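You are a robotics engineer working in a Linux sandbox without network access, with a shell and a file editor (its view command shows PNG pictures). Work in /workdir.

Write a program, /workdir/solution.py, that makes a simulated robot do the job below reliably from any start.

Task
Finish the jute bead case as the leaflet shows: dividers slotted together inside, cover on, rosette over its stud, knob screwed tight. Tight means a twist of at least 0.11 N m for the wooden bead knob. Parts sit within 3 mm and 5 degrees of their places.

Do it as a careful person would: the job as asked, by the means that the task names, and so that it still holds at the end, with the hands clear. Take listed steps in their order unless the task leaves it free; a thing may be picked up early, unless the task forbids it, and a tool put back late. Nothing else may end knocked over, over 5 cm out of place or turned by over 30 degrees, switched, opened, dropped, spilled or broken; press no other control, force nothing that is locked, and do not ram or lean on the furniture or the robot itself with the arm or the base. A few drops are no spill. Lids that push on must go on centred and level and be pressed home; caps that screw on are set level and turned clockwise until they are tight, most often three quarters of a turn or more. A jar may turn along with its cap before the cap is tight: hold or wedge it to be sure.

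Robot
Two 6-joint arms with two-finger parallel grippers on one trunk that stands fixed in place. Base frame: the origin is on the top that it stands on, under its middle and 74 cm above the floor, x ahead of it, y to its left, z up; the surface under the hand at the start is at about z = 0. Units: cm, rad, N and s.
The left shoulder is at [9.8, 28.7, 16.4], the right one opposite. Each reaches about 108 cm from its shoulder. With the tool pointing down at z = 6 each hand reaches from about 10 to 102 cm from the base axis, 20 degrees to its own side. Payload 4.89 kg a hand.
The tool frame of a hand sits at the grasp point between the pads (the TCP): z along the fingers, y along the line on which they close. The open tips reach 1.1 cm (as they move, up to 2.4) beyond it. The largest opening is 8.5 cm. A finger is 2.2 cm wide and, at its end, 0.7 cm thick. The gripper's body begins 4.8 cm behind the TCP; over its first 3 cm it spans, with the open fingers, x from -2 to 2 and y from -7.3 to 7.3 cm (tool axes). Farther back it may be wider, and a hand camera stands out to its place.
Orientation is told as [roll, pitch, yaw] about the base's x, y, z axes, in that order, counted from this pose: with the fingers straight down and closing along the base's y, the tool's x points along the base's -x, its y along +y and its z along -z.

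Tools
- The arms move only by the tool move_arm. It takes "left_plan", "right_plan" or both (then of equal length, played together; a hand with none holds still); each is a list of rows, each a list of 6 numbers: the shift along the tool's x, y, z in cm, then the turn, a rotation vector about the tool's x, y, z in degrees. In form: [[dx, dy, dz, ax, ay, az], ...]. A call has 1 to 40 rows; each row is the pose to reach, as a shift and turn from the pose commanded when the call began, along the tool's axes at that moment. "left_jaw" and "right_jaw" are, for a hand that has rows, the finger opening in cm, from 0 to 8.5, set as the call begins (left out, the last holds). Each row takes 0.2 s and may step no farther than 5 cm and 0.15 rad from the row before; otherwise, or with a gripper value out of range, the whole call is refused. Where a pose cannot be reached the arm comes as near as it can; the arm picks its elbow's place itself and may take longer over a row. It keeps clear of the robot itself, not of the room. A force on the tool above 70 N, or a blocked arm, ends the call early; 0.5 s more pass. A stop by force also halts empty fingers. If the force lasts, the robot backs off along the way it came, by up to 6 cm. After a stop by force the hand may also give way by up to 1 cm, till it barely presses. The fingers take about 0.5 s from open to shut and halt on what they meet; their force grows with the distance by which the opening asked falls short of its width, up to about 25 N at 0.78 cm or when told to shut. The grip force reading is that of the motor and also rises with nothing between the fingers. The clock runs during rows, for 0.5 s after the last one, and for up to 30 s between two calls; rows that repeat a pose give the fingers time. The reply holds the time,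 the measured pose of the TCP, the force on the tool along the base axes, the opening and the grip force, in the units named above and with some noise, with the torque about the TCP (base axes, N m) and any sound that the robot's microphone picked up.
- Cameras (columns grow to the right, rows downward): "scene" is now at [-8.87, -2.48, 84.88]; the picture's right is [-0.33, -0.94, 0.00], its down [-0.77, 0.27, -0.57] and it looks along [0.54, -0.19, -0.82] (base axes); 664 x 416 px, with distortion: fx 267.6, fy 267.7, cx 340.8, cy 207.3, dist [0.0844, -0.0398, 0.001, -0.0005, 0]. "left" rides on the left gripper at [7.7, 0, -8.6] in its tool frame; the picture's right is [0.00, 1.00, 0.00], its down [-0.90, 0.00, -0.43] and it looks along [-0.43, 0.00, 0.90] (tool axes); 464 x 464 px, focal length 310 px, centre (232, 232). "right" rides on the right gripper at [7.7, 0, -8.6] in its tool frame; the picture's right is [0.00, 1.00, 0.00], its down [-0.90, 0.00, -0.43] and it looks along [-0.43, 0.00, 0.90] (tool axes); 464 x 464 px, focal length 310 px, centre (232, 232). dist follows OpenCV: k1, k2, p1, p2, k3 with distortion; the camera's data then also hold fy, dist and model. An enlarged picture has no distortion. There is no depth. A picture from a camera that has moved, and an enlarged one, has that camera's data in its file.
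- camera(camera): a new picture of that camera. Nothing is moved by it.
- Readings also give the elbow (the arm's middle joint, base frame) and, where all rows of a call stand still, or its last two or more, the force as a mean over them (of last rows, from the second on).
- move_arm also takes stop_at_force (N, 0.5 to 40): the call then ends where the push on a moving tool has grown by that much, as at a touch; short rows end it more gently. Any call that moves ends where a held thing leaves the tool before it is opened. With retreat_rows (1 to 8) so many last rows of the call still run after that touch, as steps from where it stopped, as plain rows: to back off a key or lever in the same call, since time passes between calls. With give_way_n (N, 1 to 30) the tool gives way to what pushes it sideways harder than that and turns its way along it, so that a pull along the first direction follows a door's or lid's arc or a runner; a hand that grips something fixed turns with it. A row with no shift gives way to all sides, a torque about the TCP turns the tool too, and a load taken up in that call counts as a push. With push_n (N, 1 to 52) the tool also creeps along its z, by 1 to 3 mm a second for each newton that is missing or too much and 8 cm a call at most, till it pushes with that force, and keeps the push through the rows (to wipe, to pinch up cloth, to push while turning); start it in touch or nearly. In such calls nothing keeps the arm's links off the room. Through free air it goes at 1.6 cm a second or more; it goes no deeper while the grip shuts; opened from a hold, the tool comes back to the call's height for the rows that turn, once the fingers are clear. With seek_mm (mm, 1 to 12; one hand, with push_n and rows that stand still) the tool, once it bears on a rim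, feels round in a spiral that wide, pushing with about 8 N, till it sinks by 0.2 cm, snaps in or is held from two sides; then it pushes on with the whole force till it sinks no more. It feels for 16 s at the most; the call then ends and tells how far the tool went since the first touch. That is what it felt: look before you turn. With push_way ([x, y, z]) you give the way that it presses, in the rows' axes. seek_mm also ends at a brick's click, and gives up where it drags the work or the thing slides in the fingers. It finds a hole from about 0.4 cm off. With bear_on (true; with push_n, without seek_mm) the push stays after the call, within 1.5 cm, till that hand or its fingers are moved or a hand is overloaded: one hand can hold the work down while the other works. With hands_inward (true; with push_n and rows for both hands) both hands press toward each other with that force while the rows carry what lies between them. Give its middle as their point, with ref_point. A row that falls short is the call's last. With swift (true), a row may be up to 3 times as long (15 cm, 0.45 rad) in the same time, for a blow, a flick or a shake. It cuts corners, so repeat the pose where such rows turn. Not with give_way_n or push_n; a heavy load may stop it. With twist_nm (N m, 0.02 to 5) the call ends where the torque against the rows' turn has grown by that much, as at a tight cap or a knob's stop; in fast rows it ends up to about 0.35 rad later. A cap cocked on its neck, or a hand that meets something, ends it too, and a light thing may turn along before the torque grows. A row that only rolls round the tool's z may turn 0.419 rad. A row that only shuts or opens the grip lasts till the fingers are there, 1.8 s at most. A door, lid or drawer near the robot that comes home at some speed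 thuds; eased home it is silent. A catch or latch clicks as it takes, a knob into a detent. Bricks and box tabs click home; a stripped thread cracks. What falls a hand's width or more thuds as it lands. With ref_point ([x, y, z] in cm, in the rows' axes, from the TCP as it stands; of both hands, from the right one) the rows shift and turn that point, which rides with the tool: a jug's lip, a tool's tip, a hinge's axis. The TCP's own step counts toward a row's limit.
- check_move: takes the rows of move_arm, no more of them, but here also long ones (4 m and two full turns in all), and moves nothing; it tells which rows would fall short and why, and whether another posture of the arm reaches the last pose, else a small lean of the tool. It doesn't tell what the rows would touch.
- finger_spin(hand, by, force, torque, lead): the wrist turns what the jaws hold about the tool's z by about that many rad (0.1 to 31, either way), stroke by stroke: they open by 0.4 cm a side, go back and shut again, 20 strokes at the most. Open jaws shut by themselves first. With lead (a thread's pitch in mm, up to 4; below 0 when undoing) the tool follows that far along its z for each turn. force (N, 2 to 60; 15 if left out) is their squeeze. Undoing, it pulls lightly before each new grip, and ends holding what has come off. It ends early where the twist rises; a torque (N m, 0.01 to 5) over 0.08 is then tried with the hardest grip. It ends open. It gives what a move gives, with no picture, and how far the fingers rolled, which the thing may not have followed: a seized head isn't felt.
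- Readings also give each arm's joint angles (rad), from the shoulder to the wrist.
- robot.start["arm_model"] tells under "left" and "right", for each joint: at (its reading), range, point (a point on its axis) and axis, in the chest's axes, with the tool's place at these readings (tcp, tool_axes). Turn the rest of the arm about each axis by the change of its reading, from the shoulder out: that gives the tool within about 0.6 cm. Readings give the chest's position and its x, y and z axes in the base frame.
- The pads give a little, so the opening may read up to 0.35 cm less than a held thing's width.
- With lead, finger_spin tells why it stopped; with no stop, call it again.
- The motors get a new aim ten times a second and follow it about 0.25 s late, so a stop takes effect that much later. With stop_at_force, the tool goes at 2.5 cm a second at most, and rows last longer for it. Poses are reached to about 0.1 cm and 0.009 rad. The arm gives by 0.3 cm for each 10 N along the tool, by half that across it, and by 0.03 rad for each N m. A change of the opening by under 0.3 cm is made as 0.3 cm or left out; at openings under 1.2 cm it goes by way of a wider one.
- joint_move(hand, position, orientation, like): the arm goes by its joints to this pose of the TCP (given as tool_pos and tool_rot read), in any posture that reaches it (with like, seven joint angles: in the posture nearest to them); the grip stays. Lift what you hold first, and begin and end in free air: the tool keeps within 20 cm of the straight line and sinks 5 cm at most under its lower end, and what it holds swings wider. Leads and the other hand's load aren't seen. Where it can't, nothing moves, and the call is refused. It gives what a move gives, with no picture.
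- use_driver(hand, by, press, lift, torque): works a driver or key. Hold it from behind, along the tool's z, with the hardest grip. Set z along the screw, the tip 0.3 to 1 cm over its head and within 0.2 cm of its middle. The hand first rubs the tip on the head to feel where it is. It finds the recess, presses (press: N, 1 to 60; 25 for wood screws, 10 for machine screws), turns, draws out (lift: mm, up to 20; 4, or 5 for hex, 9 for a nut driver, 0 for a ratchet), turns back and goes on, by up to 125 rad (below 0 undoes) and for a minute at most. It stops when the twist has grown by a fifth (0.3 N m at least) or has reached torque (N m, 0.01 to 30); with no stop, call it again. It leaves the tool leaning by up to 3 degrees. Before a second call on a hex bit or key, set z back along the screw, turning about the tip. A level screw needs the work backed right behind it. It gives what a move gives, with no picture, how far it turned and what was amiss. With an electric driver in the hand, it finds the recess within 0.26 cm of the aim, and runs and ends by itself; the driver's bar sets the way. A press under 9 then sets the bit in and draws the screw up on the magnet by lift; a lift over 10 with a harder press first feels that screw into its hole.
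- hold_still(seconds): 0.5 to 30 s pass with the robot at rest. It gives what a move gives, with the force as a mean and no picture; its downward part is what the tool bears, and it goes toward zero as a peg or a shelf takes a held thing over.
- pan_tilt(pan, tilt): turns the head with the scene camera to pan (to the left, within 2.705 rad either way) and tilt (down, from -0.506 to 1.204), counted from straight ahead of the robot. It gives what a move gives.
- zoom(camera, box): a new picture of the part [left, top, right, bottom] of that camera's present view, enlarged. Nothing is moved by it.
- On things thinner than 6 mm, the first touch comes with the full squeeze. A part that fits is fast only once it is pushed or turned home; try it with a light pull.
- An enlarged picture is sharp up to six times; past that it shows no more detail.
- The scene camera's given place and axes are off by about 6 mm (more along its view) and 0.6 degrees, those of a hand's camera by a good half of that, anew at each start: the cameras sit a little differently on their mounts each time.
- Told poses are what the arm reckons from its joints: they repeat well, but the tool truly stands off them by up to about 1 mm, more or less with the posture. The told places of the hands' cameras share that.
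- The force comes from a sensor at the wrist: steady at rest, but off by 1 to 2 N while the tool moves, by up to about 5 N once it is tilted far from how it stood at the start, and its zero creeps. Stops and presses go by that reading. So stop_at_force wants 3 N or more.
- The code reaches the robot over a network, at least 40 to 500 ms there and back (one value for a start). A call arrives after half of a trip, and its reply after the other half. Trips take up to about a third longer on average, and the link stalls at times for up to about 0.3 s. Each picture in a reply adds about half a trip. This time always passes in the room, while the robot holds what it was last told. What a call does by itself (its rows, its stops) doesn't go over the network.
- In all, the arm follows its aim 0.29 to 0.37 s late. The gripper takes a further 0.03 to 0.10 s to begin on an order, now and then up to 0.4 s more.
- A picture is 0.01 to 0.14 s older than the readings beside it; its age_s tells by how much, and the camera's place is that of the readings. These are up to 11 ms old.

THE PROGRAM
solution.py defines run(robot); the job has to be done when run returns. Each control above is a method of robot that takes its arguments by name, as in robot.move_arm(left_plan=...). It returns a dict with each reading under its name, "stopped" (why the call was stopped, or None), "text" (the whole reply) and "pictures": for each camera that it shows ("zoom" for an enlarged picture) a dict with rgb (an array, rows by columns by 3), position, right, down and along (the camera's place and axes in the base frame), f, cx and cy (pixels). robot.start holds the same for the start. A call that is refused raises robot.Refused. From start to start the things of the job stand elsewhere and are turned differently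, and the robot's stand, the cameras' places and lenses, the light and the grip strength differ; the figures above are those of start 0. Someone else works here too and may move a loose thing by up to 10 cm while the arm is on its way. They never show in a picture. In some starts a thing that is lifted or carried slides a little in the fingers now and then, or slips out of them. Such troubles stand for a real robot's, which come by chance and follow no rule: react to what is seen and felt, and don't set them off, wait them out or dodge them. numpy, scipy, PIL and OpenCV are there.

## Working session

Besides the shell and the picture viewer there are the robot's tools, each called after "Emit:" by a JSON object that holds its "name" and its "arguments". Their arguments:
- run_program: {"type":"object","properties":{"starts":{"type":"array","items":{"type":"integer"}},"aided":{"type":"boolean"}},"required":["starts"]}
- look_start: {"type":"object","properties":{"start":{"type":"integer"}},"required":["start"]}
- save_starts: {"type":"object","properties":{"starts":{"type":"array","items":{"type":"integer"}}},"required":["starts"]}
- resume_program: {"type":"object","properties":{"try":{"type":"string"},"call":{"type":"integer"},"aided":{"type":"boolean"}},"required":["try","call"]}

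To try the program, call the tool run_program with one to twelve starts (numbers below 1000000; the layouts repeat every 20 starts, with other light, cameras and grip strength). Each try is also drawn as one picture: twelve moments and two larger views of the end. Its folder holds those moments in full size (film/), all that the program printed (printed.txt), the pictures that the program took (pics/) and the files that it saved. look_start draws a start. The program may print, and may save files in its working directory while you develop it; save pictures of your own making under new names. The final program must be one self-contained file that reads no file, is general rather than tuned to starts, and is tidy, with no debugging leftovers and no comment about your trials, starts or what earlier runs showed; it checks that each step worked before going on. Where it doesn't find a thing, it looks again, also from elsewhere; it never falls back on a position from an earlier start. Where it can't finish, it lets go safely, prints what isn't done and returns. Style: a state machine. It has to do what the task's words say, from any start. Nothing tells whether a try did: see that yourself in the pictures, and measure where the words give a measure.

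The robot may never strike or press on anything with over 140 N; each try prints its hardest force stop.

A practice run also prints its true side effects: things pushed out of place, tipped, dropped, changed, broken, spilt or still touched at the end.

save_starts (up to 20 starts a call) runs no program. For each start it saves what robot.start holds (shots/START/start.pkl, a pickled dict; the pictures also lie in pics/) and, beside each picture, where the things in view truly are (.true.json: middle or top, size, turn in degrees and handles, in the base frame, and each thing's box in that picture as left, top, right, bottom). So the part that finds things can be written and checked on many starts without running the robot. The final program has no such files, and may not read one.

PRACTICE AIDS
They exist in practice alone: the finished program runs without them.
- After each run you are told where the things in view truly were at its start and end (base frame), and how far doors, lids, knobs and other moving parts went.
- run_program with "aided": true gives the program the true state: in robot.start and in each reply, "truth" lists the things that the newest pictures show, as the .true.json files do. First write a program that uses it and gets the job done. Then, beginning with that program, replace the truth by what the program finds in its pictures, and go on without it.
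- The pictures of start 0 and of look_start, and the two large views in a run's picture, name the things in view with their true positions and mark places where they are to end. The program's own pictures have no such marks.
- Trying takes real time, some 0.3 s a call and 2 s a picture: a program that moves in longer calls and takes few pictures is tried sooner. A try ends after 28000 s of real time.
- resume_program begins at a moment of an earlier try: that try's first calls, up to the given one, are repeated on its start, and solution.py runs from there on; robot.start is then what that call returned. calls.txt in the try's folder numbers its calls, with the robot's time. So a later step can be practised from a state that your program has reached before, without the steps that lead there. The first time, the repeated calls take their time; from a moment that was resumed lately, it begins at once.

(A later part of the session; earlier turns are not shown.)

```bash
cd /workdir; cat dev/src/40_arm* dev/src/50_cell*
```

```text
# ------------------------------------------------------------------------------- one arm

class Setback(Exception):
    """A step has not worked."""


class Dropped(Setback):
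    """The hand no longer holds its part."""


TOOL_DOWN = np.diag([-1.0, 1.0, -1.0, 1.0])


def tool_pose(position, yaw=0.0, pitch=0.0):
    """With a positive pitch the fingers lean toward the hand's camera."""
    return frame(position) @ turn(Z, yaw) @ turn(Y, pitch) @ TOOL_DOWN


def lean_of(tools):
    return degrees_between(tools[..., :3, 2], -Z)


def straight(start, goal, stride=4.0):
    """Poses along the straight line, in steps that the arm accepts."""
    step = difference(start, goal)
    count = int(max(norm(step[:3]) / stride, norm(step[3:]) / 0.13)) + 1
    return nudged(start, np.outer(np.arange(1, count + 1) / count, step))


class Arm:
    def __init__(self, robot, side):
        self.robot, self.side, start = robot, side, robot.start
        self.read(start)
        self.aim, self.jaw = self.tool, self.width
        self.part = self.grip = None  # what it holds, and that part's pose in the tool frame
        self.grasp, self.least_width = None, 0.0
        picture = Shot(start["pictures"][side])
        self.lens = inv(self.tool) @ picture.told
        self.mount, self.cast = np.eye(4), 0.0  # how the camera's place and colours are off
        self.f, self.centre, self.size = picture.f, picture.centre + 0.5, picture.size

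        model = start["arm_model"][side]
        chest = frame(start["chest position"], np.transpose(start["chest axes"]))
        self.base, shoulder, _, elbow, bend, swivel, flange, tcp = carry(
            chest, np.array(model["point"] + [model["tcp"]]))
        axes = np.array(model["axis"]) @ chest[:3, :3].T
        wrist = swivel + axes[5] * ((flange - swivel) @ axes[5])
        self.offsets = (np.array([shoulder, elbow, wrist]) - self.base) @ axes[1]
        self.upper, self.fore = (norm(np.cross(v, axes[1])) for v in (elbow - shoulder, bend - elbow))
        self.neck, self.hand = norm(wrist - swivel), norm(tcp - wrist)
        self.roll_limit = model["range"][6][1] - 0.12

    def read(self, reply):
        side = self.side
        axes = Rotation.from_euler("xyz", reply[side + "_tool_rot"]).as_matrix()
        self.tool = frame(reply[side + "_tool_pos"], axes) @ TOOL_DOWN
        self.width = float(np.clip(reply[side + "_gripper_width"], 0, 8.5))
        self.torque = np.array(reply[side + "_torque"])

    def posture(self, tools):
        """For each tool pose: the links' boxes, the last joint's angle, and if it is in reach."""
        forward = tools[:, :3, 2]
        wrist = tools[:, :3, 3] - self.hand * forward
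        x, y, _ = (wrist - self.base).T
        radius = np.hypot(x, y)
        heading = np.arctan2(y, x) - np.arcsin(np.clip(self.offsets[2] / radius, -1, 1))
        ahead, aside, _ = rotation(np.outer(heading, Z)).transpose(2, 0, 1)
        neck = np.cross(forward, aside)
        swivel = wrist - self.neck * unit(neck)
        out, up = np.sum((swivel - self.base) * ahead, 1), swivel[:, 2] - self.base[2]
        span = np.hypot(out, up)
        rise = np.arctan2(up, out) + np.arccos(np.clip(
            (span ** 2 + self.upper ** 2 - self.fore ** 2) / (2 * span * self.upper), -1, 1))
        elbow = self.base + self.upper * (ahead * np.cos(rise)[:, None] + np.outer(np.sin(rise), Z))
        upper, fore = self.offsets[0] * aside, self.offsets[1] * aside
        bend = swivel - self.offsets[2] * aside + fore
        links = np.stack([beam(self.base + upper, elbow + upper, 6), beam(elbow + fore, bend, 4.6),
                          beam(bend, swivel, 4), beam(swivel, wrist, 4)], 1)
        roll = np.arctan2(np.sum(tools[:, :3, 1] * neck, 1), -np.sum(tools[:, :3, 0] * neck, 1))
        able = ((radius > abs(self.offsets[2]) + 3) & (norm(neck, axis=1) > 0.3) & (span > 14)
                & (span < self.upper + self.fore - 2) & (np.abs(roll) < self.roll_limit))
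        return links, roll, able

    def strain(self, tools):
        """A cost for poses that turn the wrist far, or the camera away from the robot."""
        return np.abs(self.posture(tools)[1]) + degrees_between(tools[:, :3, 0], -X) / 200

    def crossing(self, tools):
        """How far the hand leans over to the other arm's side, from -1 to 1."""
        return tools[:, 1, 2] * np.sign(self.base[1])

    def hand_boxes(self, opening=None, loaded=True):
        boxes = gripper_boxes(self.width if opening is None else opening)
        if loaded and self.part:
            return np.concatenate([self.grip @ self.part.kind.shape.boxes, boxes])
        return boxes

    def body(self, loaded=True):
        """The boxes of the arm as it stands; the camera comes last."""
        return np.concatenate([self.posture(self.tool[None])[0][0],
                               self.tool @ self.hand_boxes(loaded=loaded)])

    def arc(self, start, goal, long_way=False):
        """Poses that swing round the arm's base, three to each step that the arm accepts."""
        ends = np.array([start, goal])
        leans = swing(-Z, ends[:, :3, 2])
        level = rotation(-leans) @ ends[:, :3, :3]
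        yaws = np.unwrap(np.arctan2(-level[:, 1, 0], -level[:, 0, 0]))
        if long_way:
            yaws[1] -= np.copysign(2 * np.pi, yaws[1] - yaws[0])
        x, y, _ = (ends[:, :3, 3] - self.base).T
        values = np.column_stack([np.hypot(x, y), np.unwrap(np.arctan2(y, x)), ends[:, 2, 3], yaws,
                                  leans])
        change = values[1] - values[0]
        length = norm([change[0], change[1] * values[:, 0].max(), change[2]])
        count = 3 * (int(max(length / 4, (abs(change[3]) + norm(change[4:])) / 0.135)) + 1)
        values = values[0] + np.outer(np.arange(1, count + 1) / count, change)
        radius, heading, height, yaw = values[:, :4].T
        return (shift(self.base[0] + radius * np.cos(heading),
                      self.base[1] + radius * np.sin(heading), height)
                @ frame(axes=rotation(values[:, 4:])) @ turn(Z, np.degrees(yaw)) @ TOOL_DOWN)

    def plan(self, poses):
        """The rows for these poses; their rotation vectors keep growing past half a turn."""
        rows = to_step(inv(self.aim) @ poses)
        for before, vector in zip(rows[:, 3:], rows[1:, 3:]):
            if norm(vector - before) > np.pi:
                vector -= 2 * np.pi * unit(vector)
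        return {self.side + "_plan": np.hstack([rows[:, :3], np.degrees(rows[:, 3:])]).tolist()}

    def reaches(self, poses, onward=None):
        """Ask the robot if it can follow these poses, and from there go straight onward."""
        picked = poses[::-1][::max(2, len(poses) // 30 + 1)][::-1]
        if onward is not None:
            picked = np.concatenate([picked, straight(poses[-1], onward, 0.7)])
        try:
            return "every row is in reach" in self.robot.check_move(**self.plan(picked))["text"]
        except self.robot.Refused:
            return False

    def took(self, reply, goal=None):
        """Note a reply, and tell if the tool got to the goal.

        Rows count from the commanded pose, which is not told. It is the goal where the tool
        got there, and about the measured pose where it did not.
        """
        self.read(reply)
        miss = np.full(6, np.inf) if goal is None else difference(goal, self.tool)
        arrived = norm(miss[:3]) < 0.4 and norm(miss[3:]) < 0.04 and not reply["stopped"]
        on_course = arrived and "commanded pose" not in reply["text"]
        self.aim = nudged(goal, miss / 2) if on_course else self.tool
        if self.part and (self.width < self.least_width or "left the tool" in reply["text"]):
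            raise Dropped(f"the {self.part.kind.name} slipped out of the {self.side} hand")
        return arrived

    def follow(self, poses, jaw=None, **options):
        """Go through the poses and come to rest; tell if the tool got to the last one."""
        if jaw is not None:
            self.jaw = options[self.side + "_jaw"] = float(jaw)
        poses = np.concatenate([poses, poses[-1:]])
        turned = norm(difference(self.aim, poses)[:, 3:], axis=1).max()
        for part in np.array_split(poses, (len(poses) - 1) // (40 if turned < 2.8 else 21) + 1):
            reply = self.robot.move_arm(**self.plan(part), **options)
            if not self.took(reply, part[-1]) or "commanded pose" in reply["text"]:
                return norm(self.tool[:3, 3] - poses[-1, :3, 3]) < 0.15
        return True

    def slide(self, goal, stride=4.0, **options):
        return self.follow(straight(self.aim, goal, stride), **options)

    def set_jaw(self, opening):
        self.follow(np.array([self.aim] * 3), opening)

    @property
    def load(self):
        """The pose of the part in the hand."""
        return self.tool @ self.grip

    def squeeze(self):
        """How the fingers press the part narrower, where it is one that gives."""
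        soft = self.part.kind in (LID, FLOWER)
        scale = np.diag([1, self.width / self.grasp.width if soft else 1, 1, 1])
        return self.tool @ scale @ inv(self.tool)

    def take_up(self, part, pose, grasp):
        self.part, self.grip, self.grasp = part, inv(self.tool) @ pose, grasp
        self.least_width = (min(self.width, grasp.width) + grasp.closed) / 2 - 0.05
        part.pose, part.done = None, False

    def let_go(self):
        """Open the hand just enough, and tell where its part was."""
        pose, self.part = self.load, None
        self.set_jaw(self.grasp.opening)
        return pose

    def picture(self, point=None, radius=0.0):
        """The whole view, or an enlarged one of the sphere round the point."""
        if point is not None:
            local = carry(inv(self.tool @ self.lens @ self.mount), np.array([point]))[0]
            half = max(radius * self.f * norm(local) / max(local[2], 1) ** 2, self.size[0] / 11)
            if half < 0.45 * self.size[0]:
                middle = np.clip(self.centre + self.f * local[:2] / max(local[2], 1), half,
                                 self.size - half)
                corners = np.concatenate([middle - half, middle + half]).astype(int).tolist()
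                return self.robot.zoom(camera=self.side, box=corners)["pictures"]["zoom"]
        return self.robot.camera(camera=self.side)["pictures"][self.side]


# --------------------------------------------------------- both arms among the known things

BOARD = board_boxes()
TABLE = box((-20, 70), (-85, 85), (-6, 0))
WALL = box((70, 90), (-100, 100), (-6, 100))
MAST = box((-12, 7), (-7, 7), (0, 100))
UNSEEN_BOARD = box((10, 70), (-85, 85), (0, 8))
UNSEEN_LEAFLET = np.array([box((42, 70), (-45, 45), (0, 14)), box((48, 70), (-45, 45), (0, 27))])
LOW_THINGS = 6.8  # nothing on the board is higher, until the cover is on
MARGIN = 0.5


def lowest(boxes):
    return (boxes[..., 2, 3] - np.abs(boxes[..., 2, :3]).sum(-1)).min(-1)


class Cell:
    def __init__(self, robot):
        self.arms = [Arm(robot, "left"), Arm(robot, "right")]
        self.stands = np.array([shift(*arm.base[:2]) @ box((-7, 7), (-7, 7), (0, 23))
                                for arm in self.arms])
        self.board = self.leaflet = None
        self.parts = kit()
        self.cover = next(part for part in self.parts if part.kind is LID)

    def other(self, arm):
        return self.arms[arm is self.arms[0]]

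    def nearest_first(self, point):
        return sorted(self.arms, key=lambda arm: norm(arm.base[:2] - point[:2]))

    def place_of(self, part):
        return (part.on.pose if part.on else self.board) @ part.place

    def twins(self, part):
        """The other parts of the same kind that are not in their places."""
        return [twin for twin in self.parts
                if twin.kind is part.kind and twin is not part and not twin.done]

    def things(self, without=(), leaflet=True):
        """The boxes of all that is known to lie or stand on the table."""
        boxes = [TABLE[None]]
        if self.board is not None:
            boxes.append(self.board @ BOARD)
        if leaflet and self.leaflet is not None:
            boxes.append(self.leaflet @ LEAFLET.boxes)
        return np.concatenate(boxes + [part.pose @ part.kind.shape.boxes for part in self.parts
                                       if part.pose is not None and part not in without])

    def slide_board(self, motion):
        """Note that the board has moved, and all that lies on it."""
        for part in self.parts:
            if part.pose is not None and (np.abs(inv(BOARD[0]) @ inv(self.board) @ part.pose)[:2, 3] < 1).all():
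                part.pose = motion @ part.pose
        self.board = motion @ self.board

    def may_rest(self, part, poses, slack):
        """At which poses the part lies on something, in nothing, and not where another one is."""
        boxes = part.kind.shape.boxes
        others = [other for other in self.parts if other is not part and other.pose is not None]
        solid = self.things([each for each in self.parts if each.kind is not LID or not each.done])
        solid = solid[norm(solid[:, :3, :3], axis=1)[:, :2].max(1) > 0.31]  # but for stud and peg
        cores = poses[:, None] @ boxes @ np.diag([0.7, 0.7, 0.7, 1])
        good = clearance(cores, solid, 0) > -slack
        lowered = (shift(z=-0.3 - slack) @ poses[good])[:, None] @ boxes
        good[good] = clearance(lowered, self.things([part], leaflet=False), 0.1) < 0
        for other in others:
            if other.kind in DIVIDERS:
                local = inv(other.pose) @ poses
                within = np.abs(local[:, :3, 3]) < np.diag(other.kind.shape.boxes[0])[:3] + 0.5
                good &= ~(within.all(1) & (np.abs(local[:, 1, 1]) > 0.9))
        return good

    def open_spots(self, near):
        """Places on the table or the board to put a part; the most open and nearest come first."""
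        x, y = combos(range(16, 48, 4), range(-40, 41, 4))
        on_board = carry(inv(self.board), np.stack([x, y, 0 * x], 1))
        off_edge = (np.abs(on_board) - np.diag(BOARD[0])[:3])[:, :2].max(1)
        spots = shift(x, y, BOARD_TOP * (off_edge < 0))
        around = np.concatenate([self.things()[2:], self.stands, [MAST]])
        room = clearance(spots[:, None] @ box((-1, 1), (-1, 1), (0, 2)), around, 9)
        merit = np.minimum(room, np.abs(off_edge) + 3) - norm(spots[:, :3, 3] - near, axis=1) / 15
        return spots[np.argsort(-merit)]

    def ways_out(self, part):
        """Level directions in which the part can slide to open ground; the best come first."""
        boxes = shift(z=0.3) @ part.pose @ part.kind.shape.boxes @ np.diag([1, 1, 0.85, 1])
        around = np.concatenate([self.things([part]), self.stands, [MAST, WALL]])
        around = around[around[:, 2, 3] + np.abs(around[:, 2, :3]).sum(1) > lowest(boxes)]
        ways = turn(Z, np.arange(0, 360, 5))[:, :3, :3] @ unit(part.pose[:3, 0] * (1, 1, 0) + 1e-6 * X)
        lengths = np.arange(1, 16)[:, None]
        shifts = frame(lengths[..., None] * ways).reshape(-1, 1, 4, 4)
        room = clearance(shifts @ boxes, around, 1.5).reshape(len(lengths), -1)
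        free = np.cumprod(room > min(clearance(boxes[None], around)[0], 0) - 0.05, 0)
        merit = (free * (room + 3 - lengths / 30)).max(0)
        return ways[np.argsort(-merit)[:free[1].sum()]][:24:2]

    def gaps(self, arm, tools, hand=None, without=(), alone=False):
        """How much room the arm has at each tool pose; -inf where the pose is out of reach."""
        links, _, able = arm.posture(tools)
        gaps = np.full(len(tools), -np.inf)
        if not able.any():
            return gaps
        links, hand = links[able], tools[able, None] @ (arm.hand_boxes() if hand is None else hand)
        room = [self.things(without), [WALL, MAST]]
        room += [[UNSEEN_BOARD]] if self.board is None else []
        room += [UNSEEN_LEAFLET] if self.leaflet is None else []
        found = [clearance(hand, np.concatenate(room + [self.stands])),
                 clearance(links[:, 1:], np.concatenate(room)), clearance(hand, links[:, :1]) + 0.5]
        if not alone:
            both = np.concatenate([links, hand], 1)
            found.append(clearance(both, self.other(arm).body(), 4) - 1)
        gaps[able] = np.min(found, 0)
        return gaps

    def route(self, arm, start, goal, hand):
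        """A clear way to the goal: up as far as needed, across and down. None if there is none.

        Near its ends the way may be as tight as they are, except against the other arm.
        """
        ends = np.array([start, goal])
        near = norm(goal[:2, 3] - start[:2, 3]) < 4
        leaving = min(self.gaps(arm, ends[:1], hand)[0] - 0.1, MARGIN)
        arriving = min(self.gaps(arm, ends[1:], hand, alone=True)[0] - 0.1, MARGIN)
        bottoms = lowest(ends[:, None] @ hand)
        heights = np.maximum(bottoms.min(), [0] * int(near) + [LOW_THINGS, 11.5, 17, 24, 31])
        for height, long_way in itertools.product(np.unique(heights), (False, True)):
            up, over = shift(z=np.maximum(height - bottoms, 0)) @ ends
            rise, across, fall = straight(start, up), arm.arc(up, over, long_way), straight(over, goal)
            if np.abs(np.diff(arm.posture(np.concatenate([rise, across, fall]))[1])).max() > 1:
                continue
            legs = ((fall, arriving), (rise, leaving),
                    (across, min(leaving, arriving) if near else MARGIN))
            if all(self.gaps(arm, poses, hand).min() > least for poses, least in legs):
                return np.concatenate([rise, rise[-1:], across[2::3], [over], fall])
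        return None

    def travel(self, arm, goals, opening=None, onward=None):
        """Go to the first of the goals to which there is a way, and tell which one that was.

        onward holds, for each goal, a pose that the arm has to be able to reach from there.
        """
        hand = arm.hand_boxes() if opening is None else np.concatenate(
            [arm.hand_boxes(opening), arm.hand_boxes()])
        other = self.other(arm)
        for first_park in (None, arm) if other.part else (None, other, arm):
            if first_park and not self.park(first_park):
                continue
            for index, (goal, end) in enumerate(zip(goals, goals if onward is None else onward)):
                poses = self.route(arm, arm.aim, goal, hand)
                if poses is not None and arm.reaches(poses, end):
                    if not arm.follow(poses, opening):
                        raise Setback(f"the {arm.side} arm was stopped on its way")
                    return index
        return None

    def park(self, arm):
        """Draw the arm back to its own side, if need be sideways first; tell if it has moved."""
        home, hand = tool_pose((36, 0.85 * arm.base[1], 33)), arm.hand_boxes()
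        if norm(difference(arm.tool, home)) < 1:
            return False
        tight = min(self.gaps(arm, arm.aim[None])[0] - 0.1, MARGIN)
        ways = [0 * Y, np.sign(arm.base[1]) * Y, -arm.aim[:3, 2], -X, X]
        for distance, way in itertools.product((8, 16), ways):
            escape = straight(arm.aim, frame(distance * way) @ arm.aim, 2)
            if self.gaps(arm, escape).min() > tight:
                onward = self.route(arm, escape[-1], home, hand)
                if onward is not None and arm.reaches(np.concatenate([escape, onward])):
                    return arm.follow(np.concatenate([escape, onward]))
        return False

    def shoot(self, arm, point=None, radius=0.0, without=()):
        screens = np.concatenate([arm.body(False)[:-1], self.other(arm).body(False)])
        shot = Shot(arm.picture(point, radius), arm.mount, arm.cast, screens)
        return shot.expect(self.things(without))

    def viewpoints(self, arm, point, distance):
        """Tool poses that have the point in view; the present one is the first if it does."""
        yaw, pitch, u, v = combos(range(-165, 181, 15), range(-45, 46, 15), (-0.3, 0, 0.3),
                                  (-0.35, -0.1))
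        tools = tool_pose((0, 0, 0), yaw, pitch)
        cameras = tools @ arm.lens
        rays = unit(np.einsum("nij,nj->ni", cameras[:, :3, :3], np.stack([u, v, u * 0 + 1], 1)))
        tools[:, :3, 3] = point - distance * rays - cameras[:, :3, 3]
        x, y, z = carry(inv(arm.aim @ arm.lens), np.array([point]))[0]
        if 0.8 < z / distance < 1.2 and abs(x) < 0.4 * z and -0.45 * z < y < 0.03 * z:
            tools = np.concatenate([[arm.aim], tools])
        return tools

    def look(self, arm, points, radius, distance, unlike=(), apart=30, without=(), face=None):
        """Take a picture of the points along a clear line of sight that differs from those of
        the other eyes. None if the arm finds no such place."""
        middle = np.mean(points, 0)
        tools = self.viewpoints(arm, middle, distance)
        eyes = (tools @ arm.lens)[:, :3, 3]
        rays = unit(middle - eyes)
        step = difference(arm.aim, tools)
        costs = norm(step[:, :3], axis=1) / 12 + norm(step[:, 3:], axis=1) + lean_of(tools) / 50
        costs += np.maximum(degrees_between(rays, -Z) - 55, 0) / 2
        if face is not None:
            costs += 20 * np.maximum(0.5 - np.abs(rays @ face), 0)
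        for eye in unlike:
            costs += np.maximum(apart - degrees_between(rays, middle - eye), 0) / 2
        hidden = np.zeros((len(eyes), len(points)), bool)
        for solid in np.concatenate([self.things(without), self.other(arm).body(False)]):
            hidden |= ray_depth(eyes[:, None], points - eyes[:, None], solid) < 0.97
        order = np.argsort(costs + 12 * hidden.mean(1))
        other = self.other(arm)
        leeway_of_other = np.concatenate(shift(z=[-6, 3] if other.part else [0])[:, None] @ other.body())
        for batch in np.array_split(order, 8):
            goals = tools[batch[self.gaps(arm, tools[batch]) > 1.5]]
            goals = goals[clearance(goals[:, None] @ arm.hand_boxes(), leeway_of_other, 4) > 3]
            if not len(goals):
                continue
            if np.allclose(goals[0], arm.aim) or self.travel(arm, goals[:24:4]) is not None:
                return self.shoot(arm, middle, radius, without)
        return None


    def views(self, points, radius, distance, count, without=(), face=None, unlike=()):
        """Pictures of the points from different sides, by the nearer hand if it can."""
        shots = []
        for arm in self.nearest_first(np.mean(points, 0)):
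            while len(shots) < count and not arm.part:
                eyes = [*unlike, *(shot.eye for shot in shots)]
                shot = self.look(arm, points, radius, distance, eyes, 45, without, face)
                if not shot:
                    break
                shots.append(shot)
        return shots
```

```bash
cd /workdir; cat dev/src/70_job.py
```

```text
# ---------------------------------------------------------------------- the state machine

STANDOFF = 5.0  # from where a grasp is checked and approached
BACK_OFF = shift(z=-np.linspace(0, STANDOFF, 5))
STEEPEST = 65  # degrees that a hand may lean
MEETING_POINTS = shift(*combos((22, 28, 34), (0,), (14, 20)))  # where a part may change hands
SETBACKS_PER_PART = 8


class Job:
    """Each state is a method that returns the next state."""

    def __init__(self, robot):
        self.robot, self.cell = robot, Cell(robot)
        self.part = self.arm = self.grasp = self.goal = None
        self.eyes, self.fumbles = [], 0  # the side views and the setbacks in the present grasp
        self.setbacks, self.presses = Counter(), Counter()

    def run(self):
        state = self.survey
        while state:
            try:
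                state = state()
            except (Setback, self.robot.Refused) as trouble:
                state = self.after(trouble)

    def after(self, trouble):
        """The state in which to go on after a setback."""
        print(f"Setback: {trouble}")
        self.setbacks[self.part] += 1
        if isinstance(trouble, Dropped):
            return self.note_drop
        if self.spent:
            return self.give_up
        if not self.part:
            return self.survey
        if self.holder:
            self.fumbles += 1
            return self.next_part if self.fumbles < 3 else self.set_down
        return self.review if self.part.done else self.find

    @property
    def spent(self):
        return self.setbacks[self.part] > SETBACKS_PER_PART

    @property
    def holder(self):
        return next((arm for arm in self.cell.arms if arm.part), None)

    @property
    def due(self):
        """The first part that is not in its place."""
        return next((part for part in self.cell.parts if not part.done), None)

    # ---- getting to know the table

    def overview(self, arm, x, y):
        """A picture from high up."""
        goals = tool_pose((x, y, 36), np.array([0, 30, -30]), 5)
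        if self.cell.travel(arm, goals[self.cell.gaps(arm, goals, alone=True) > 1]) is None:
            raise Setback(f"the {arm.side} arm found no way to a place over the table")
        return self.cell.shoot(arm)

    def survey(self):
        """Find the case and the leaflet from above."""
        cell, attempt = self.cell, self.setbacks[None]
        cell.board = cell.leaflet = None
        for arm in cell.arms:
            arm.slide(shift(z=max(37 - arm.aim[2, 3], 0)) @ arm.aim, jaw=8.5)
        x, y = 36 + 5 * (-1) ** attempt * (attempt > 0), 19 + 4 * (attempt % 3)
        shots = [self.overview(arm, x, np.copysign(y, arm.base[1])) for arm in cell.arms]
        grid = level_poses(np.arange(18, 46), np.arange(-20, 21), 0, range(0, 180, 6))
        case = max((best_level(CASE, [shot], grid, 0.45)[0] for shot in shots),
                   key=lambda fit: fit.score)
        grid = level_poses(np.arange(36, 62, 1.2), np.arange(-36, 37, 1.2), 0, range(-24, 25, 3))
        leaflet = best_level(LEAFLET, shots, grid, 0.6)[0]
        if case.support < 0.5:
            raise Setback("the case was not found")
        racked = [sum(scores(replace(part.kind.shape, colour=()), shots, pose[None], 0.4)[0]
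                      for part, pose in zip(cell.parts, self.racked(board)))
                  for board in case.pose @ HALF_TURN]
        cell.board = case.pose @ HALF_TURN[np.argmax(racked)]
        cell.leaflet = leaflet.pose if leaflet.support > 0.4 else None
        return self.calibrate

    @staticmethod
    def racked(board):
        return board @ shift(np.array(RACKS), 0, BOARD_TOP + 1.9) @ turn(Z, 90)

    def calibrate(self):
        """Look at the case's rim from several sides with each hand's camera."""
        cell, boards = self.cell, []
        middle = cell.board[:3, 3] + Z * RIM
        for arm in cell.arms[::-1]:
            cell.park(cell.other(arm))
            inward, shots, arm.cast = -np.sign(arm.base[1]), [], 0.0
            for yaw, pitch, distance in ((90, -5, 24), (0, 10, 20), (-90, 15, 22), (-20, -15, 26)):
                tools = tool_pose((0, 0, 0), inward * yaw + np.array([0, 20, -20]), pitch)
                cameras = tools @ arm.lens
                rays = cameras[:, :3, :3] @ unit(np.array([0, -0.15, 1]))
                tools[:, :3, 3] = middle - distance * rays - cameras[:, :3, 3]
                if cell.travel(arm, tools[cell.gaps(arm, tools) > 1.5]) is not None:
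                    shots.append(cell.shoot(arm).expect(NO_BOXES))
            arm.mount, board = calibrate(shots, cell.board)
            shots = [shot.expect(cell.things()) for shot in mounted(shots, arm.mount)]
            arm.cast = colour_cast(shots, board)
            boards.append(board)
        if norm(difference(*boards)[:3]) > 0.3:
            raise Setback("the two cameras disagree on where the case is")
        cell.board = nudged(boards[0], difference(*boards) / 2)
        return self.take_stock

    def take_stock(self):
        """Note roughly where every part lies, so that the hands keep clear of it."""
        cell = self.cell
        for part, pose in zip(cell.parts, self.racked(cell.board)):
            part.pose = pose
        beside = carry(cell.board, np.array([(-26, 0, 2)]))
        points = beside + ring(12, 0, count=8)[:, :3]
        shots = self.views(None, points, 40, 44, 2)
        for part in cell.parts[len(RACKS):]:
            fits = self.spot(part, shots)
            part.pose = fits[0].pose if fits and fits[0].seen else None
            part.near = beside[0]
        return self.next_part

    def next_part(self):
        if self.holder:
            self.part = self.holder.part
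            return self.carry_over if self.part is self.due else self.set_down
        self.part = self.due
        return self.finish if self.spent or not self.part else self.find

    def review(self):
        """Follow the board if it has slid, and make sure that what is on top is still there."""
        cell = self.cell
        shape, pose = (COVER, cell.cover.pose) if cell.cover.done else (CASE, cell.board)
        shots = cell.views(shape.landmarks(pose), 12, 25, 2, [cell.cover])
        fit = fit_near(shape, shots, pose, leeway((1, 1, 0.03), (0.05, 0.05, 3)), 2000)
        if fit.support > 0.8 and norm(shape.landmarks(fit.pose) - shape.landmarks(pose)) > 0.7:
            cell.slide_board(fit.pose @ inv(pose))
        shots = [self.registered(shot) for shot in shots]
        for part in cell.parts:
            if part.done and part.kind not in DIVIDERS:
                showing = [shot.expect(cell.things([part])) for shot in shots]
                if not (fit_near(part.kind.shape, showing, part.pose, leeway(0.1, 1), 200).seen
                        or self.examine(part, part.pose) and self.in_place(part)):
                    self.part, part.done = part, False
                    raise Setback(f"the {part.kind.name} has left its place")
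        return self.next_part

    # ---- finding a part

    def spot(self, part, shots, guess=None):
        """Where the part may lie, going by these shots; the best fit comes first."""
        shape = part.kind.shape
        if not shape.sides:
            seeds = [round_poses(shape, shots)]
        else:
            seeds = [flat_poses(shape, shots) if guess is None else NO_BOXES]
        if guess is not None:
            seeds.append(scatter(guess, leeway(0.4, 4), 600))
        elif part.kind is LID:
            grid = level_poses(np.arange(15, 52), np.arange(-55, 56), BOARD_TOP + 0.7,
                               range(0, 180, 6))
            grid = grid[np.any([shot.sees(grid[:, :3, 3] + Z) for shot in shots], 0)]
            seeds.append(np.reshape([fit.pose for fit in best_level(shape, shots, grid, 0.45)],
                                    (-1, 4, 4)))
        return resting_fits(self.cell, part, shots, np.concatenate(seeds))

    def views(self, part, points, radius, distance, count, face=None, earlier=()):
        """The earlier shots and enough new ones, registered."""
        eyes = [shot.eye for shot in earlier]
        shots = self.cell.views(points, radius, distance, count - len(eyes), [part], face, eyes)
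        return [*earlier, *map(self.registered, shots)]

    def registered(self, shot):
        """The shot, with its camera's pose corrected by the case while its rim is bare."""
        if not self.cell.cover.done and self.part is not self.cell.cover:
            register(shot, CASE, self.cell.board)
        return shot

    def examine(self, part, guess):
        """Look closely at where the part may be, and again while in doubt; tell if it is there."""
        shape, shots = part.kind.shape, []
        for _ in range(3):
            shots = self.views(part, shape.landmarks(guess), shape.radius + 2.5,
                               17 + 0.6 * shape.radius, max(len(shots) + 1, 2),
                               part.kind.face(guess), shots)
            fits = self.spot(part, shots, guess) if len(shots) > 1 else []
            if not fits or fits[0].support < 0.5:
                return False
            best, moved = fits[0], norm((fits[0].pose - guess)[:3, 3]) > 2
            guess, shots = best.pose, [] if moved else shots
            confirmed = best.seen and np.sum(best.found > 10) > 1 and not moved
            if confirmed and best.support > 0.85:
                break
        if confirmed and part.kind in DIVIDERS:
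            part.pose = grounded(self.cell, part, shots, guess)
        elif confirmed:
            part.pose = spun_level(guess) if part.on else guess
        return confirmed

    def find(self):
        """Make sure of the part where it was last seen."""
        part = self.part
        if part.pose is None:
            return self.search
        if self.examine(part, part.pose):
            return self.judge
        part.near, part.pose = part.pose[:3, 3], None
        return self.search

    def search(self):
        """Look round where the part was last, and then over the rest of the table."""
        cell, part = self.cell, self.part
        for place in map(cell.place_of, [part, *cell.twins(part)]):
            if norm(place[:2, 3] - part.near[:2]) < 2.5 and self.examine(part, place):
                return self.judge
        grid = sorted(itertools.product((20, 40), range(-44, 45, 22)),
                      key=lambda spot: norm(spot - part.near[:2]))
        for x, y in [part.near[:2], *grid]:
            points = (x, y, 3) + ring(7, 0, count=8)[:, :3]
            shots = self.views(part, points, 16, 30, 3)
            for fit in self.spot(part, shots)[:2]:
                if fit.support > 0.5 and fit.stained < 0.5 and self.examine(part, fit.pose):
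                    return self.judge
        raise Setback(f"the {part.kind.name} was not found")

    def offset(self, part):
        """How far the part lies from its place, in cm and in degrees."""
        place = nearest_place(part, part.pose, self.cell.place_of(part))
        step = difference(part.pose, place)
        return norm(step[:3]), np.degrees(norm(step[3:]))

    def in_place(self, part):
        return all(np.less(self.offset(part), part.kind.slack))

    def judge(self):
        """Decide what is left to do with a part that has just been seen."""
        cell, part = self.cell, self.part
        for twin in cell.twins(part):
            if norm((cell.place_of(twin) - part.pose)[:2, 3]) < 1:
                part.place, twin.place = twin.place, part.place
        distance, angle = self.offset(part)
        if part is not self.due:
            part.done = distance < 1
            return (self.unscrew if part.kind is BEAD else self.reach) if part.done else self.next_part
        if part.kind is BEAD:
            return self.screw if distance < BEAD.thread + 0.3 and angle < 15 else self.reach
        if self.in_place(part):
            return self.tick_off
        if self.engaged(part) and self.presses[part] < 3:
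            return self.press
        later = cell.parts[cell.parts.index(part):]
        return self.make_way if any(each.on and each.done for each in later) else self.reach

    def make_way(self):
        """Turn to the last part that was put on, which has to come off for an earlier one."""
        for part in self.cell.parts:
            if part.done:
                self.part, part.pose = part, self.cell.place_of(part)
        return self.find

    def engaged(self, part):
        """Whether the part is a divider that stands partly in its place."""
        local = inv(nearest_place(part, part.pose, self.cell.place_of(part))) @ part.pose
        return (part.kind in DIVIDERS and all(np.abs(local[:3, 3]) < (0.8, 0.25, part.kind.caught))
                and degrees_between(local[:3, 1], Y) < 7 and degrees_between(local[:3, 0], X) < 25)

    def tick_off(self):
        part = self.part
        distance, angle = self.offset(part)
        print(f"The {part.kind.name} is seen {10 * distance:.1f} mm and {angle:.1f} degrees "
              "from its place.")
        part.pose, part.done = nearest_place(part, part.pose, self.cell.place_of(part)), True
        return self.next_part if self.due else self.review

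    # ---- taking a part

    def placings(self, arm, grip, opening):
        """Tool poses that put the part in its place when held so, the easiest first."""
        cell, part = self.cell, self.part
        tools = shift(z=part.kind.thread) @ cell.place_of(part) @ part.kind.symmetries @ inv(grip)
        tools = tools[lean_of(tools) < STEEPEST]
        for height in (0, part.kind.hover):
            gaps = cell.gaps(arm, shift(z=height) @ tools, gripper_boxes(opening), [part], True)
            tools = tools[gaps > 0.1]
        turning = norm(difference(arm.aim, tools)[:, 3:], axis=1)
        return tools[np.argsort(arm.strain(tools) + turning / 2 + 4 * arm.crossing(tools))]

    def handovers(self, giver, grip, opening):
        """Ways to pass the part on: where it is held out, and the other hand's grasp of it."""
        cell, part, taker = self.cell, self.part, self.cell.other(giver)
        in_the_way = np.concatenate(inv(grip) @ BACK_OFF[:, None] @ gripper_boxes(opening))
        grasps = part.kind.grasps
        hands = np.array([np.concatenate(grasp.tool @ BACK_OFF[::2, None] @ gripper_boxes(grasp.opening))
                          for grasp in grasps])
        apart = np.concatenate([clearance(some, in_the_way, 2.5) for some in np.array_split(hands, 20)])
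        for index in np.argsort([grasp.cost for grasp in grasps] - 6 * apart):
            grasp = grasps[index]
            tools = np.array([inv(grip), grasp.tool])
            if (apart[index] < 1.6 or degrees_between(*tools[:, :3, 2]) > 2 * STEEPEST
                    or not len(self.placings(taker, grasp.grip, grasp.opening))):
                continue
            upright = frame(axes=rotation(swing(unit(tools[:, :3, 2].sum(0)), -Z)))
            poses = np.concatenate(MEETING_POINTS[:, None] @ ANY_TURN @ upright)
< truncated lines 309-350 >
... its rack goes first
                return self.find
        return self.shove

    def shove(self):
        """Push a part that no hand can grasp a little toward open ground, with shut fingers.

        The fingers rise as they push, so that the part is not driven into a gap.
        """
        cell, part = self.cell, self.part
        middle = part.pose[:3, 3]
        corners = np.vstack(carry(part.pose @ part.kind.shape.boxes, CUBE)) - middle
        aside, depth, yaw, pitch = combos((0, 0.6, -0.6, 1.2, -1.2), (0.8, 0.5, 0.25, 0.05),
                                          range(0, 360, 90), (0, 25, -25))
        tips = tool_pose(np.stack([0 * aside, aside, -depth], 1), yaw, pitch)
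        costs = np.abs(aside) + np.abs(pitch) / 20 - 3 * depth
        for way, arm in itertools.product(cell.ways_out(part), cell.nearest_first(middle)):
            rear = corners[np.argsort(corners @ way)[:4]]
            behind = middle + way * (rear[0] @ way - 1.7) + Z * rear[:, 2].mean()
            starts = frame(behind, rotation(Z * np.arctan2(way[1], way[0]))) @ tips
            starts = starts[np.argsort(costs + arm.strain(starts))] @ shift(z=-fingertip(0))
            for stroke in frame(np.linspace(0 * way, 3 * way, 4)):
                gaps = cell.gaps(arm, stroke @ starts, gripper_boxes(0), [part], True)
                starts = starts[gaps > 0]
            if cell.travel(arm, shift(z=3) @ starts[:6], 0.0, stroke @ starts) is not None:
                arm.slide(shift(z=-3.2) @ arm.aim, 0.4, stop_at_force=3)
                arm.slide(shift(z=0.12) @ arm.aim)
                rise = max(behind[2] + fingertip(0) - arm.aim[2, 3], 0)
                arm.slide(shift(z=rise) @ stroke @ arm.aim, 0.2, stop_at_force=4)
                arm.slide(frame(5 * Z - way) @ arm.aim, 2.0)
                part.pose, part.near = None, middle
                self.setbacks[part] += 1
                return self.review
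        raise Setback(f"no hand can get at the {part.kind.name}")

    def approach(self, arm, pose, grasps):
        """Go to just short of one of the grasps; tell if there was a way."""
        if not grasps:
            return False
        tools = pose @ np.array([grasp.tool for grasp in grasps])
        index = self.cell.travel(arm, tools @ BACK_OFF[-1], grasps[0].opening, tools)
        if index is not None:
            self.arm, self.grasp = arm, grasps[index]
        return index is not None

    def close(self):
        """Make sure that the part is still there, take it, and lift it clear."""
        cell, part, arm, grasp, giver = self.cell, self.part, self.arm, self.grasp, self.holder
        shape, name = part.kind.shape, part.kind.name
        guess = giver.load if giver else part.pose
        shots = [cell.shoot(each, guess[:3, 3], shape.radius + 1, [part])
                 for each in (arm, giver) if each]
        for shot in shots if giver else ():
            shot.squeeze = giver.squeeze()
        play = leeway(0.3, 5) if giver else leeway((0.2, 0.2, 0.04), (0.7, 0.7, 1.5))
        fit = fit_near(shape, shots, guess, play, 1500)
        if not fit.seen:
            raise Setback(f"the {name} is no longer where it was seen")
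        goal = fit.pose @ grasp.tool
        arm.slide(goal @ shift(z=-3), jaw=grasp.opening)
        arm.slide(goal @ shift(z=grasp.feel), 0.35, stop_at_force=4)
        reached = (inv(arm.tool) @ goal)[2, 3] < 0.4
        if reached:
            for pose in fit.pose @ grasp.way[1:]:
                arm.slide(pose, 0.15, stop_at_force=8)
            arm.set_jaw(grasp.closed)
        if not reached or not 0.09 < arm.width - grasp.closed < 1.4:
            arm.set_jaw(grasp.opening)
            arm.slide(arm.aim @ BACK_OFF[-1])
            raise Setback(f"the fingers did not get hold of the {name}")
        goal = fit.pose @ grasp.way[-1]
        pose = goal @ shift(y=(inv(goal) @ arm.tool)[1, 3]) @ grasp.grip
        if giver:
            giver.let_go()
        arm.take_up(part, pose, grasp)
        self.eyes, self.fumbles = [], 0
        if giver:
            giver.slide(giver.aim @ BACK_OFF[-1] @ BACK_OFF[-1])
            cell.park(giver)
        else:
            rise = max(LOW_THINGS - lowest(arm.tool @ arm.hand_boxes()), part.kind.entry + 1)
            arm.slide(shift(z=rise) @ arm.aim, 1.5)
        return self.next_part

    def hand_over(self):
        """Hold the part out, and bring the other hand to a grasp that lets it place the part."""
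        cell, giver = self.cell, self.holder
        taker = cell.other(giver)
        for pose, grasp in itertools.islice(self.handovers(giver, giver.grip, giver.grasp.opening), 4):
            cell.park(taker)
            if (cell.travel(giver, [pose @ inv(giver.grip)]) is not None
                    and self.approach(taker, giver.load, [grasp])):
                return self.close
        return self.set_down

    def note_drop(self):
        """Draw back from where the part fell."""
        arm = self.holder
        self.part = arm.part
        self.part.near = arm.let_go()[:3, 3]
        arm.slide(shift(z=6) @ arm.aim, jaw=8.5)
        return self.give_up if self.spent else self.search

    def set_down(self):
        """Put the part on an open spot, as near the right way up as can be, to take it anew."""
        cell, arm = self.cell, self.holder
        part = self.part = arm.part
        self.setbacks[part] += 1
        boxes = arm.hand_boxes()
        tools = tool_pose((0, 0, 0), *combos(range(-180, 180, 30), range(-80, 81, 10)))
        centred = frame(-(tools @ arm.grip)[:, :3, 3]) @ tools
        raised = shift(z=2 - lowest(centred[:, None] @ boxes)) @ centred
        tools = np.concatenate(cell.open_spots(arm.tool[:3, 3])[:6, None] @ raised)
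        tools = tools[cell.gaps(arm, tools, alone=True) > 1]
        poses = tools @ arm.grip
        tools = tools[np.argsort(part.kind.tilt(poses) / 10 + poses[:, 2, 3] + lean_of(tools) / 30
                                 + arm.strain(tools))]
        if cell.travel(arm, tools[:36:3]) is None:
            raise Setback(f"there is no way to a spot for the {part.kind.name}")
        arm.slide(shift(z=-2.4) @ arm.aim, 0.4, stop_at_force=3)
        part.pose = arm.let_go()
        arm.slide(shift(z=2) @ arm.aim @ BACK_OFF[-1], 2.0)
        return self.review

    # ---- putting it in its place

    def carry_over(self):
        """Carry the part to just over its place; beside the stud, so that this stays in view."""
        cell, part, arm = self.cell, self.part, self.holder
        aside = part.kind.shape.radius + 0.8 if part.on else 0
        seats = self.placings(arm, arm.grip, arm.grasp.opening)[:8]
        goals = [shift(*(-aside * unit(tool[:2, 0])), part.kind.hover) @ tool for tool in seats]
        if not goals or cell.travel(arm, goals, onward=seats) is None:
            return self.hand_over
        return self.align

    def measure(self):
        """See from both hands how the part is held; gives its place as the holder sees it."""
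        cell, part, arm = self.cell, self.part, self.holder
        shape, flat = part.kind.shape, part.kind in DIVIDERS
        seat, base = (STUD, part.on.pose) if part.on else (CASE, cell.board)
        points = np.vstack([shape.landmarks(arm.load), seat.landmarks(base)])
        middle = (points.min(0) + points.max(0)) / 2
        radius = norm(points - middle, axis=1).max() + 1
        eyes = [(arm.tool @ arm.lens)[:3, 3]] + self.eyes
        side = cell.look(cell.other(arm), points, radius, 26, eyes, 55, [part.on],
                         part.kind.face(arm.load) if flat else None)
        arm.follow(arm.aim[None])
        shots = [cell.shoot(arm, middle, radius, [part.on])] + ([side] if side else [])
        self.eyes.append(shots[-1].eye)

        for shot in shots:
            shot.expect(np.concatenate([arm.load @ shape.boxes, cell.things([part.on])]))
        fits = [fit_near(seat, shots[:1], base, leeway((0.15, 0.15, 0.03), (0.05, 0.05, 0.3)))]
        base = fits[0].pose if fits[0].seen else base
        fits += [register(shot, seat, base) for shot in shots[1:]]
        if part.on and all(fit.support < 0.4 for fit in fits) and fits[-1].expected[0] > 15:
            raise Setback("the stud is not where it was")

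        for shot in shots:
            shot.expect(cell.things()).squeeze = arm.squeeze()
        turns = (1, 8, 1) if flat else (2, 20, 3) if part.on else (0.3, 6, 6)
        play = leeway((0.5, 0.06, 0.5), turns, arm.tool[:3, :3])
        fit = max((fit_near(shape, shots, arm.load, scale * play, 2500) for scale in (1, 2.5)),
                  key=lambda fit: fit.score)
        if not fit.seen:
            raise Setback(f"the {part.kind.name} is not seen in the hand")
        arm.grip = inv(arm.tool) @ fit.pose
        return base @ part.place

    def align(self):
        """Measure the part in the hand, and work out the tool pose that seats it."""
        part, arm = self.part, self.holder
        place = self.measure()
        seat = shift(z=part.kind.thread) @ nearest_place(part, arm.load, place)
        self.goal = seat @ inv(arm.grip)
        if norm(difference(arm.aim, self.goal)[3:]) > 0.17:
            raise Setback(f"the {part.kind.name} has turned in the hand")
        return self.insert

    def insert(self):
        """Line the part up over its seat and lower it until it bears."""
        part, arm, kind = self.part, self.holder, self.part.kind
        above = shift(z=kind.hover) @ self.goal
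        if norm(difference(arm.aim, above)[3:]) > 0.04:
            arm.slide(shift(z=0.7) @ arm.aim)
        for _ in range(3):
            arm.slide(above, 1.5)
            if norm((arm.load - above @ arm.grip)[:2, 3]) < 0.06:
                break
        arm.slide(shift(z=-0.5) @ self.goal, 0.2 if part.on else 0.3, stop_at_force=kind.push)
        if part.on and arm.tool[2, 3] - self.goal[2, 3] > kind.caught:
            arm.follow(arm.aim[None], push_n=6, seek_mm=3, push_way=list(-arm.aim[2, :3]))
        height = arm.tool[2, 3] - self.goal[2, 3]
        if height > kind.caught:
            arm.slide(above, 1.0)
            raise Setback(f"the {kind.name} stuck {height:.1f} cm over its seat")
        return self.release

    def release(self):
        arm = self.arm = self.holder
        self.part.pose = arm.let_go()
        arm.slide(shift(z=2) @ arm.aim @ shift(z=-3), 2.0)
        return self.check

    def check(self):
        """Look from both hands at the part that has been let go."""
        cell, part = self.cell, self.part
        middle, radius = (part.pose, 4) if part.on else (cell.board @ shift(z=RIM), 10)
        shots = [self.registered(cell.shoot(arm, middle[:3, 3], radius, [part]))
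                 for arm in cell.arms]
        seat = shift(z=part.kind.thread) @ nearest_place(part, part.pose, cell.place_of(part))
        fit = max((fit_near(part.kind.shape, shots, guess, leeway(0.3, 3))
                   for guess in (part.pose, seat)), key=lambda fit: fit.score)
        if fit.seen:
            part.pose = fit.pose
        if not fit.seen or self.judge() not in (self.tick_off, self.screw):
            raise Setback(f"the {part.kind.name} is not seen in its place")
        return self.judge

    def press(self):
        """Push a divider that has stuck on its way in home, at its high end, with shut fingers."""
        cell, part = self.cell, self.part
        self.presses[part] += 1
        along = np.clip(30 * part.pose[2, 0], -1, 1) * (part.kind.shape.boxes[0, 0, 0] - 2)
        spot = shift(along, 0, 1.9 + fingertip(0))
        home = nearest_place(part, part.pose, cell.place_of(part)) @ spot
        touch = frame((part.pose @ spot)[:3, 3], home[:3, :3])
        goals = shift(z=2) @ touch @ turn(Z, [90, -90]) @ TOOL_DOWN
        for arm in cell.nearest_first(home[:3, 3]):
            goals = goals[np.argsort(arm.strain(goals))]
            if cell.travel(arm, goals, 0.0, shift(z=-2) @ goals) is not None:
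                above = arm.aim
                arm.slide(frame(home[:3, 3] - 0.3 * Z, above[:3, :3]), 0.3,
                          stop_at_force=4 + 4 * self.presses[part])
                arm.slide(shift(z=3) @ above, 2.0)
                arm.set_jaw(4.0)
                return self.check
        raise Setback(f"no hand can get over the {part.kind.name}")

    def spin(self, way, torque):
        """Take the knob from straight above and turn it until that stops; tell how it stopped."""
        cell, part = self.cell, self.part
        centre = np.append(cell.place_of(part)[:2, 3], part.pose[2, 3])
        tool = frame(centre) @ FROM_ABOVE.tool
        for arm in cell.nearest_first(centre):
            cell.park(cell.other(arm))
            if cell.travel(arm, [shift(z=3) @ tool], FROM_ABOVE.opening, [tool]) is not None:
                break
        else:
            raise Setback("no hand can get over the knob")
        self.arm = arm
        arm.slide(tool, 0.4, stop_at_force=5)
        for _ in range(5):
            reply = self.robot.finger_spin(hand=arm.side, by=25 * way, force=15, torque=torque,
                                           lead=way * PITCH)
            arm.took(reply)
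            if reply["stopped"]:
                break
        return reply["stopped"] or ""

    def unscrew(self):
        """Take the knob off the stud."""
        self.spin(-1, 3 * TWIST)
        part, arm = self.part, self.arm
        holding = arm.width < FROM_ABOVE.width + 0.2
        if holding:
            arm.take_up(part, arm.tool @ FROM_ABOVE.grip, FROM_ABOVE)
        arm.slide(shift(z=5) @ arm.aim, 0.5)
        if not holding:
            raise Setback("the knob did not come off")
        return self.set_down

    def screw(self):
        """Turn the knob until it is tight, and see that it has gone all the way down."""
        stop = self.spin(1, TWIST)
        cell, part, arm = self.cell, self.part, self.arm
        arm.set_jaw(4.0)
        arm.slide(shift(z=5) @ arm.aim, 2.0)
        if not (self.examine(part, cell.place_of(part)) and self.in_place(part)):
            raise Setback("the knob is not seen all the way down")
        if "rose to the torque" not in stop:
            raise Setback("the knob is not tight yet")
        print(f"The knob has been tightened to {TWIST} N m.")
        return self.tick_off

    # ---- ending

    def give_up(self):
        """Put down what is held, as long as that is possible."""
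        if self.holder and self.setbacks[self.part] < SETBACKS_PER_PART + 3:
            return self.set_down
        return self.finish

    def finish(self):
        """Draw both hands back, and tell how far the job has got."""
        left = ", ".join(part.kind.name for part in self.cell.parts if not part.done)
        print(f"Not done: {left}." if left else "The bead case is finished.")
        for arm in self.cell.arms * 2:
            with suppress(Setback, self.robot.Refused):
                self.cell.park(arm)


def run(robot):
    Job(robot).run()
```

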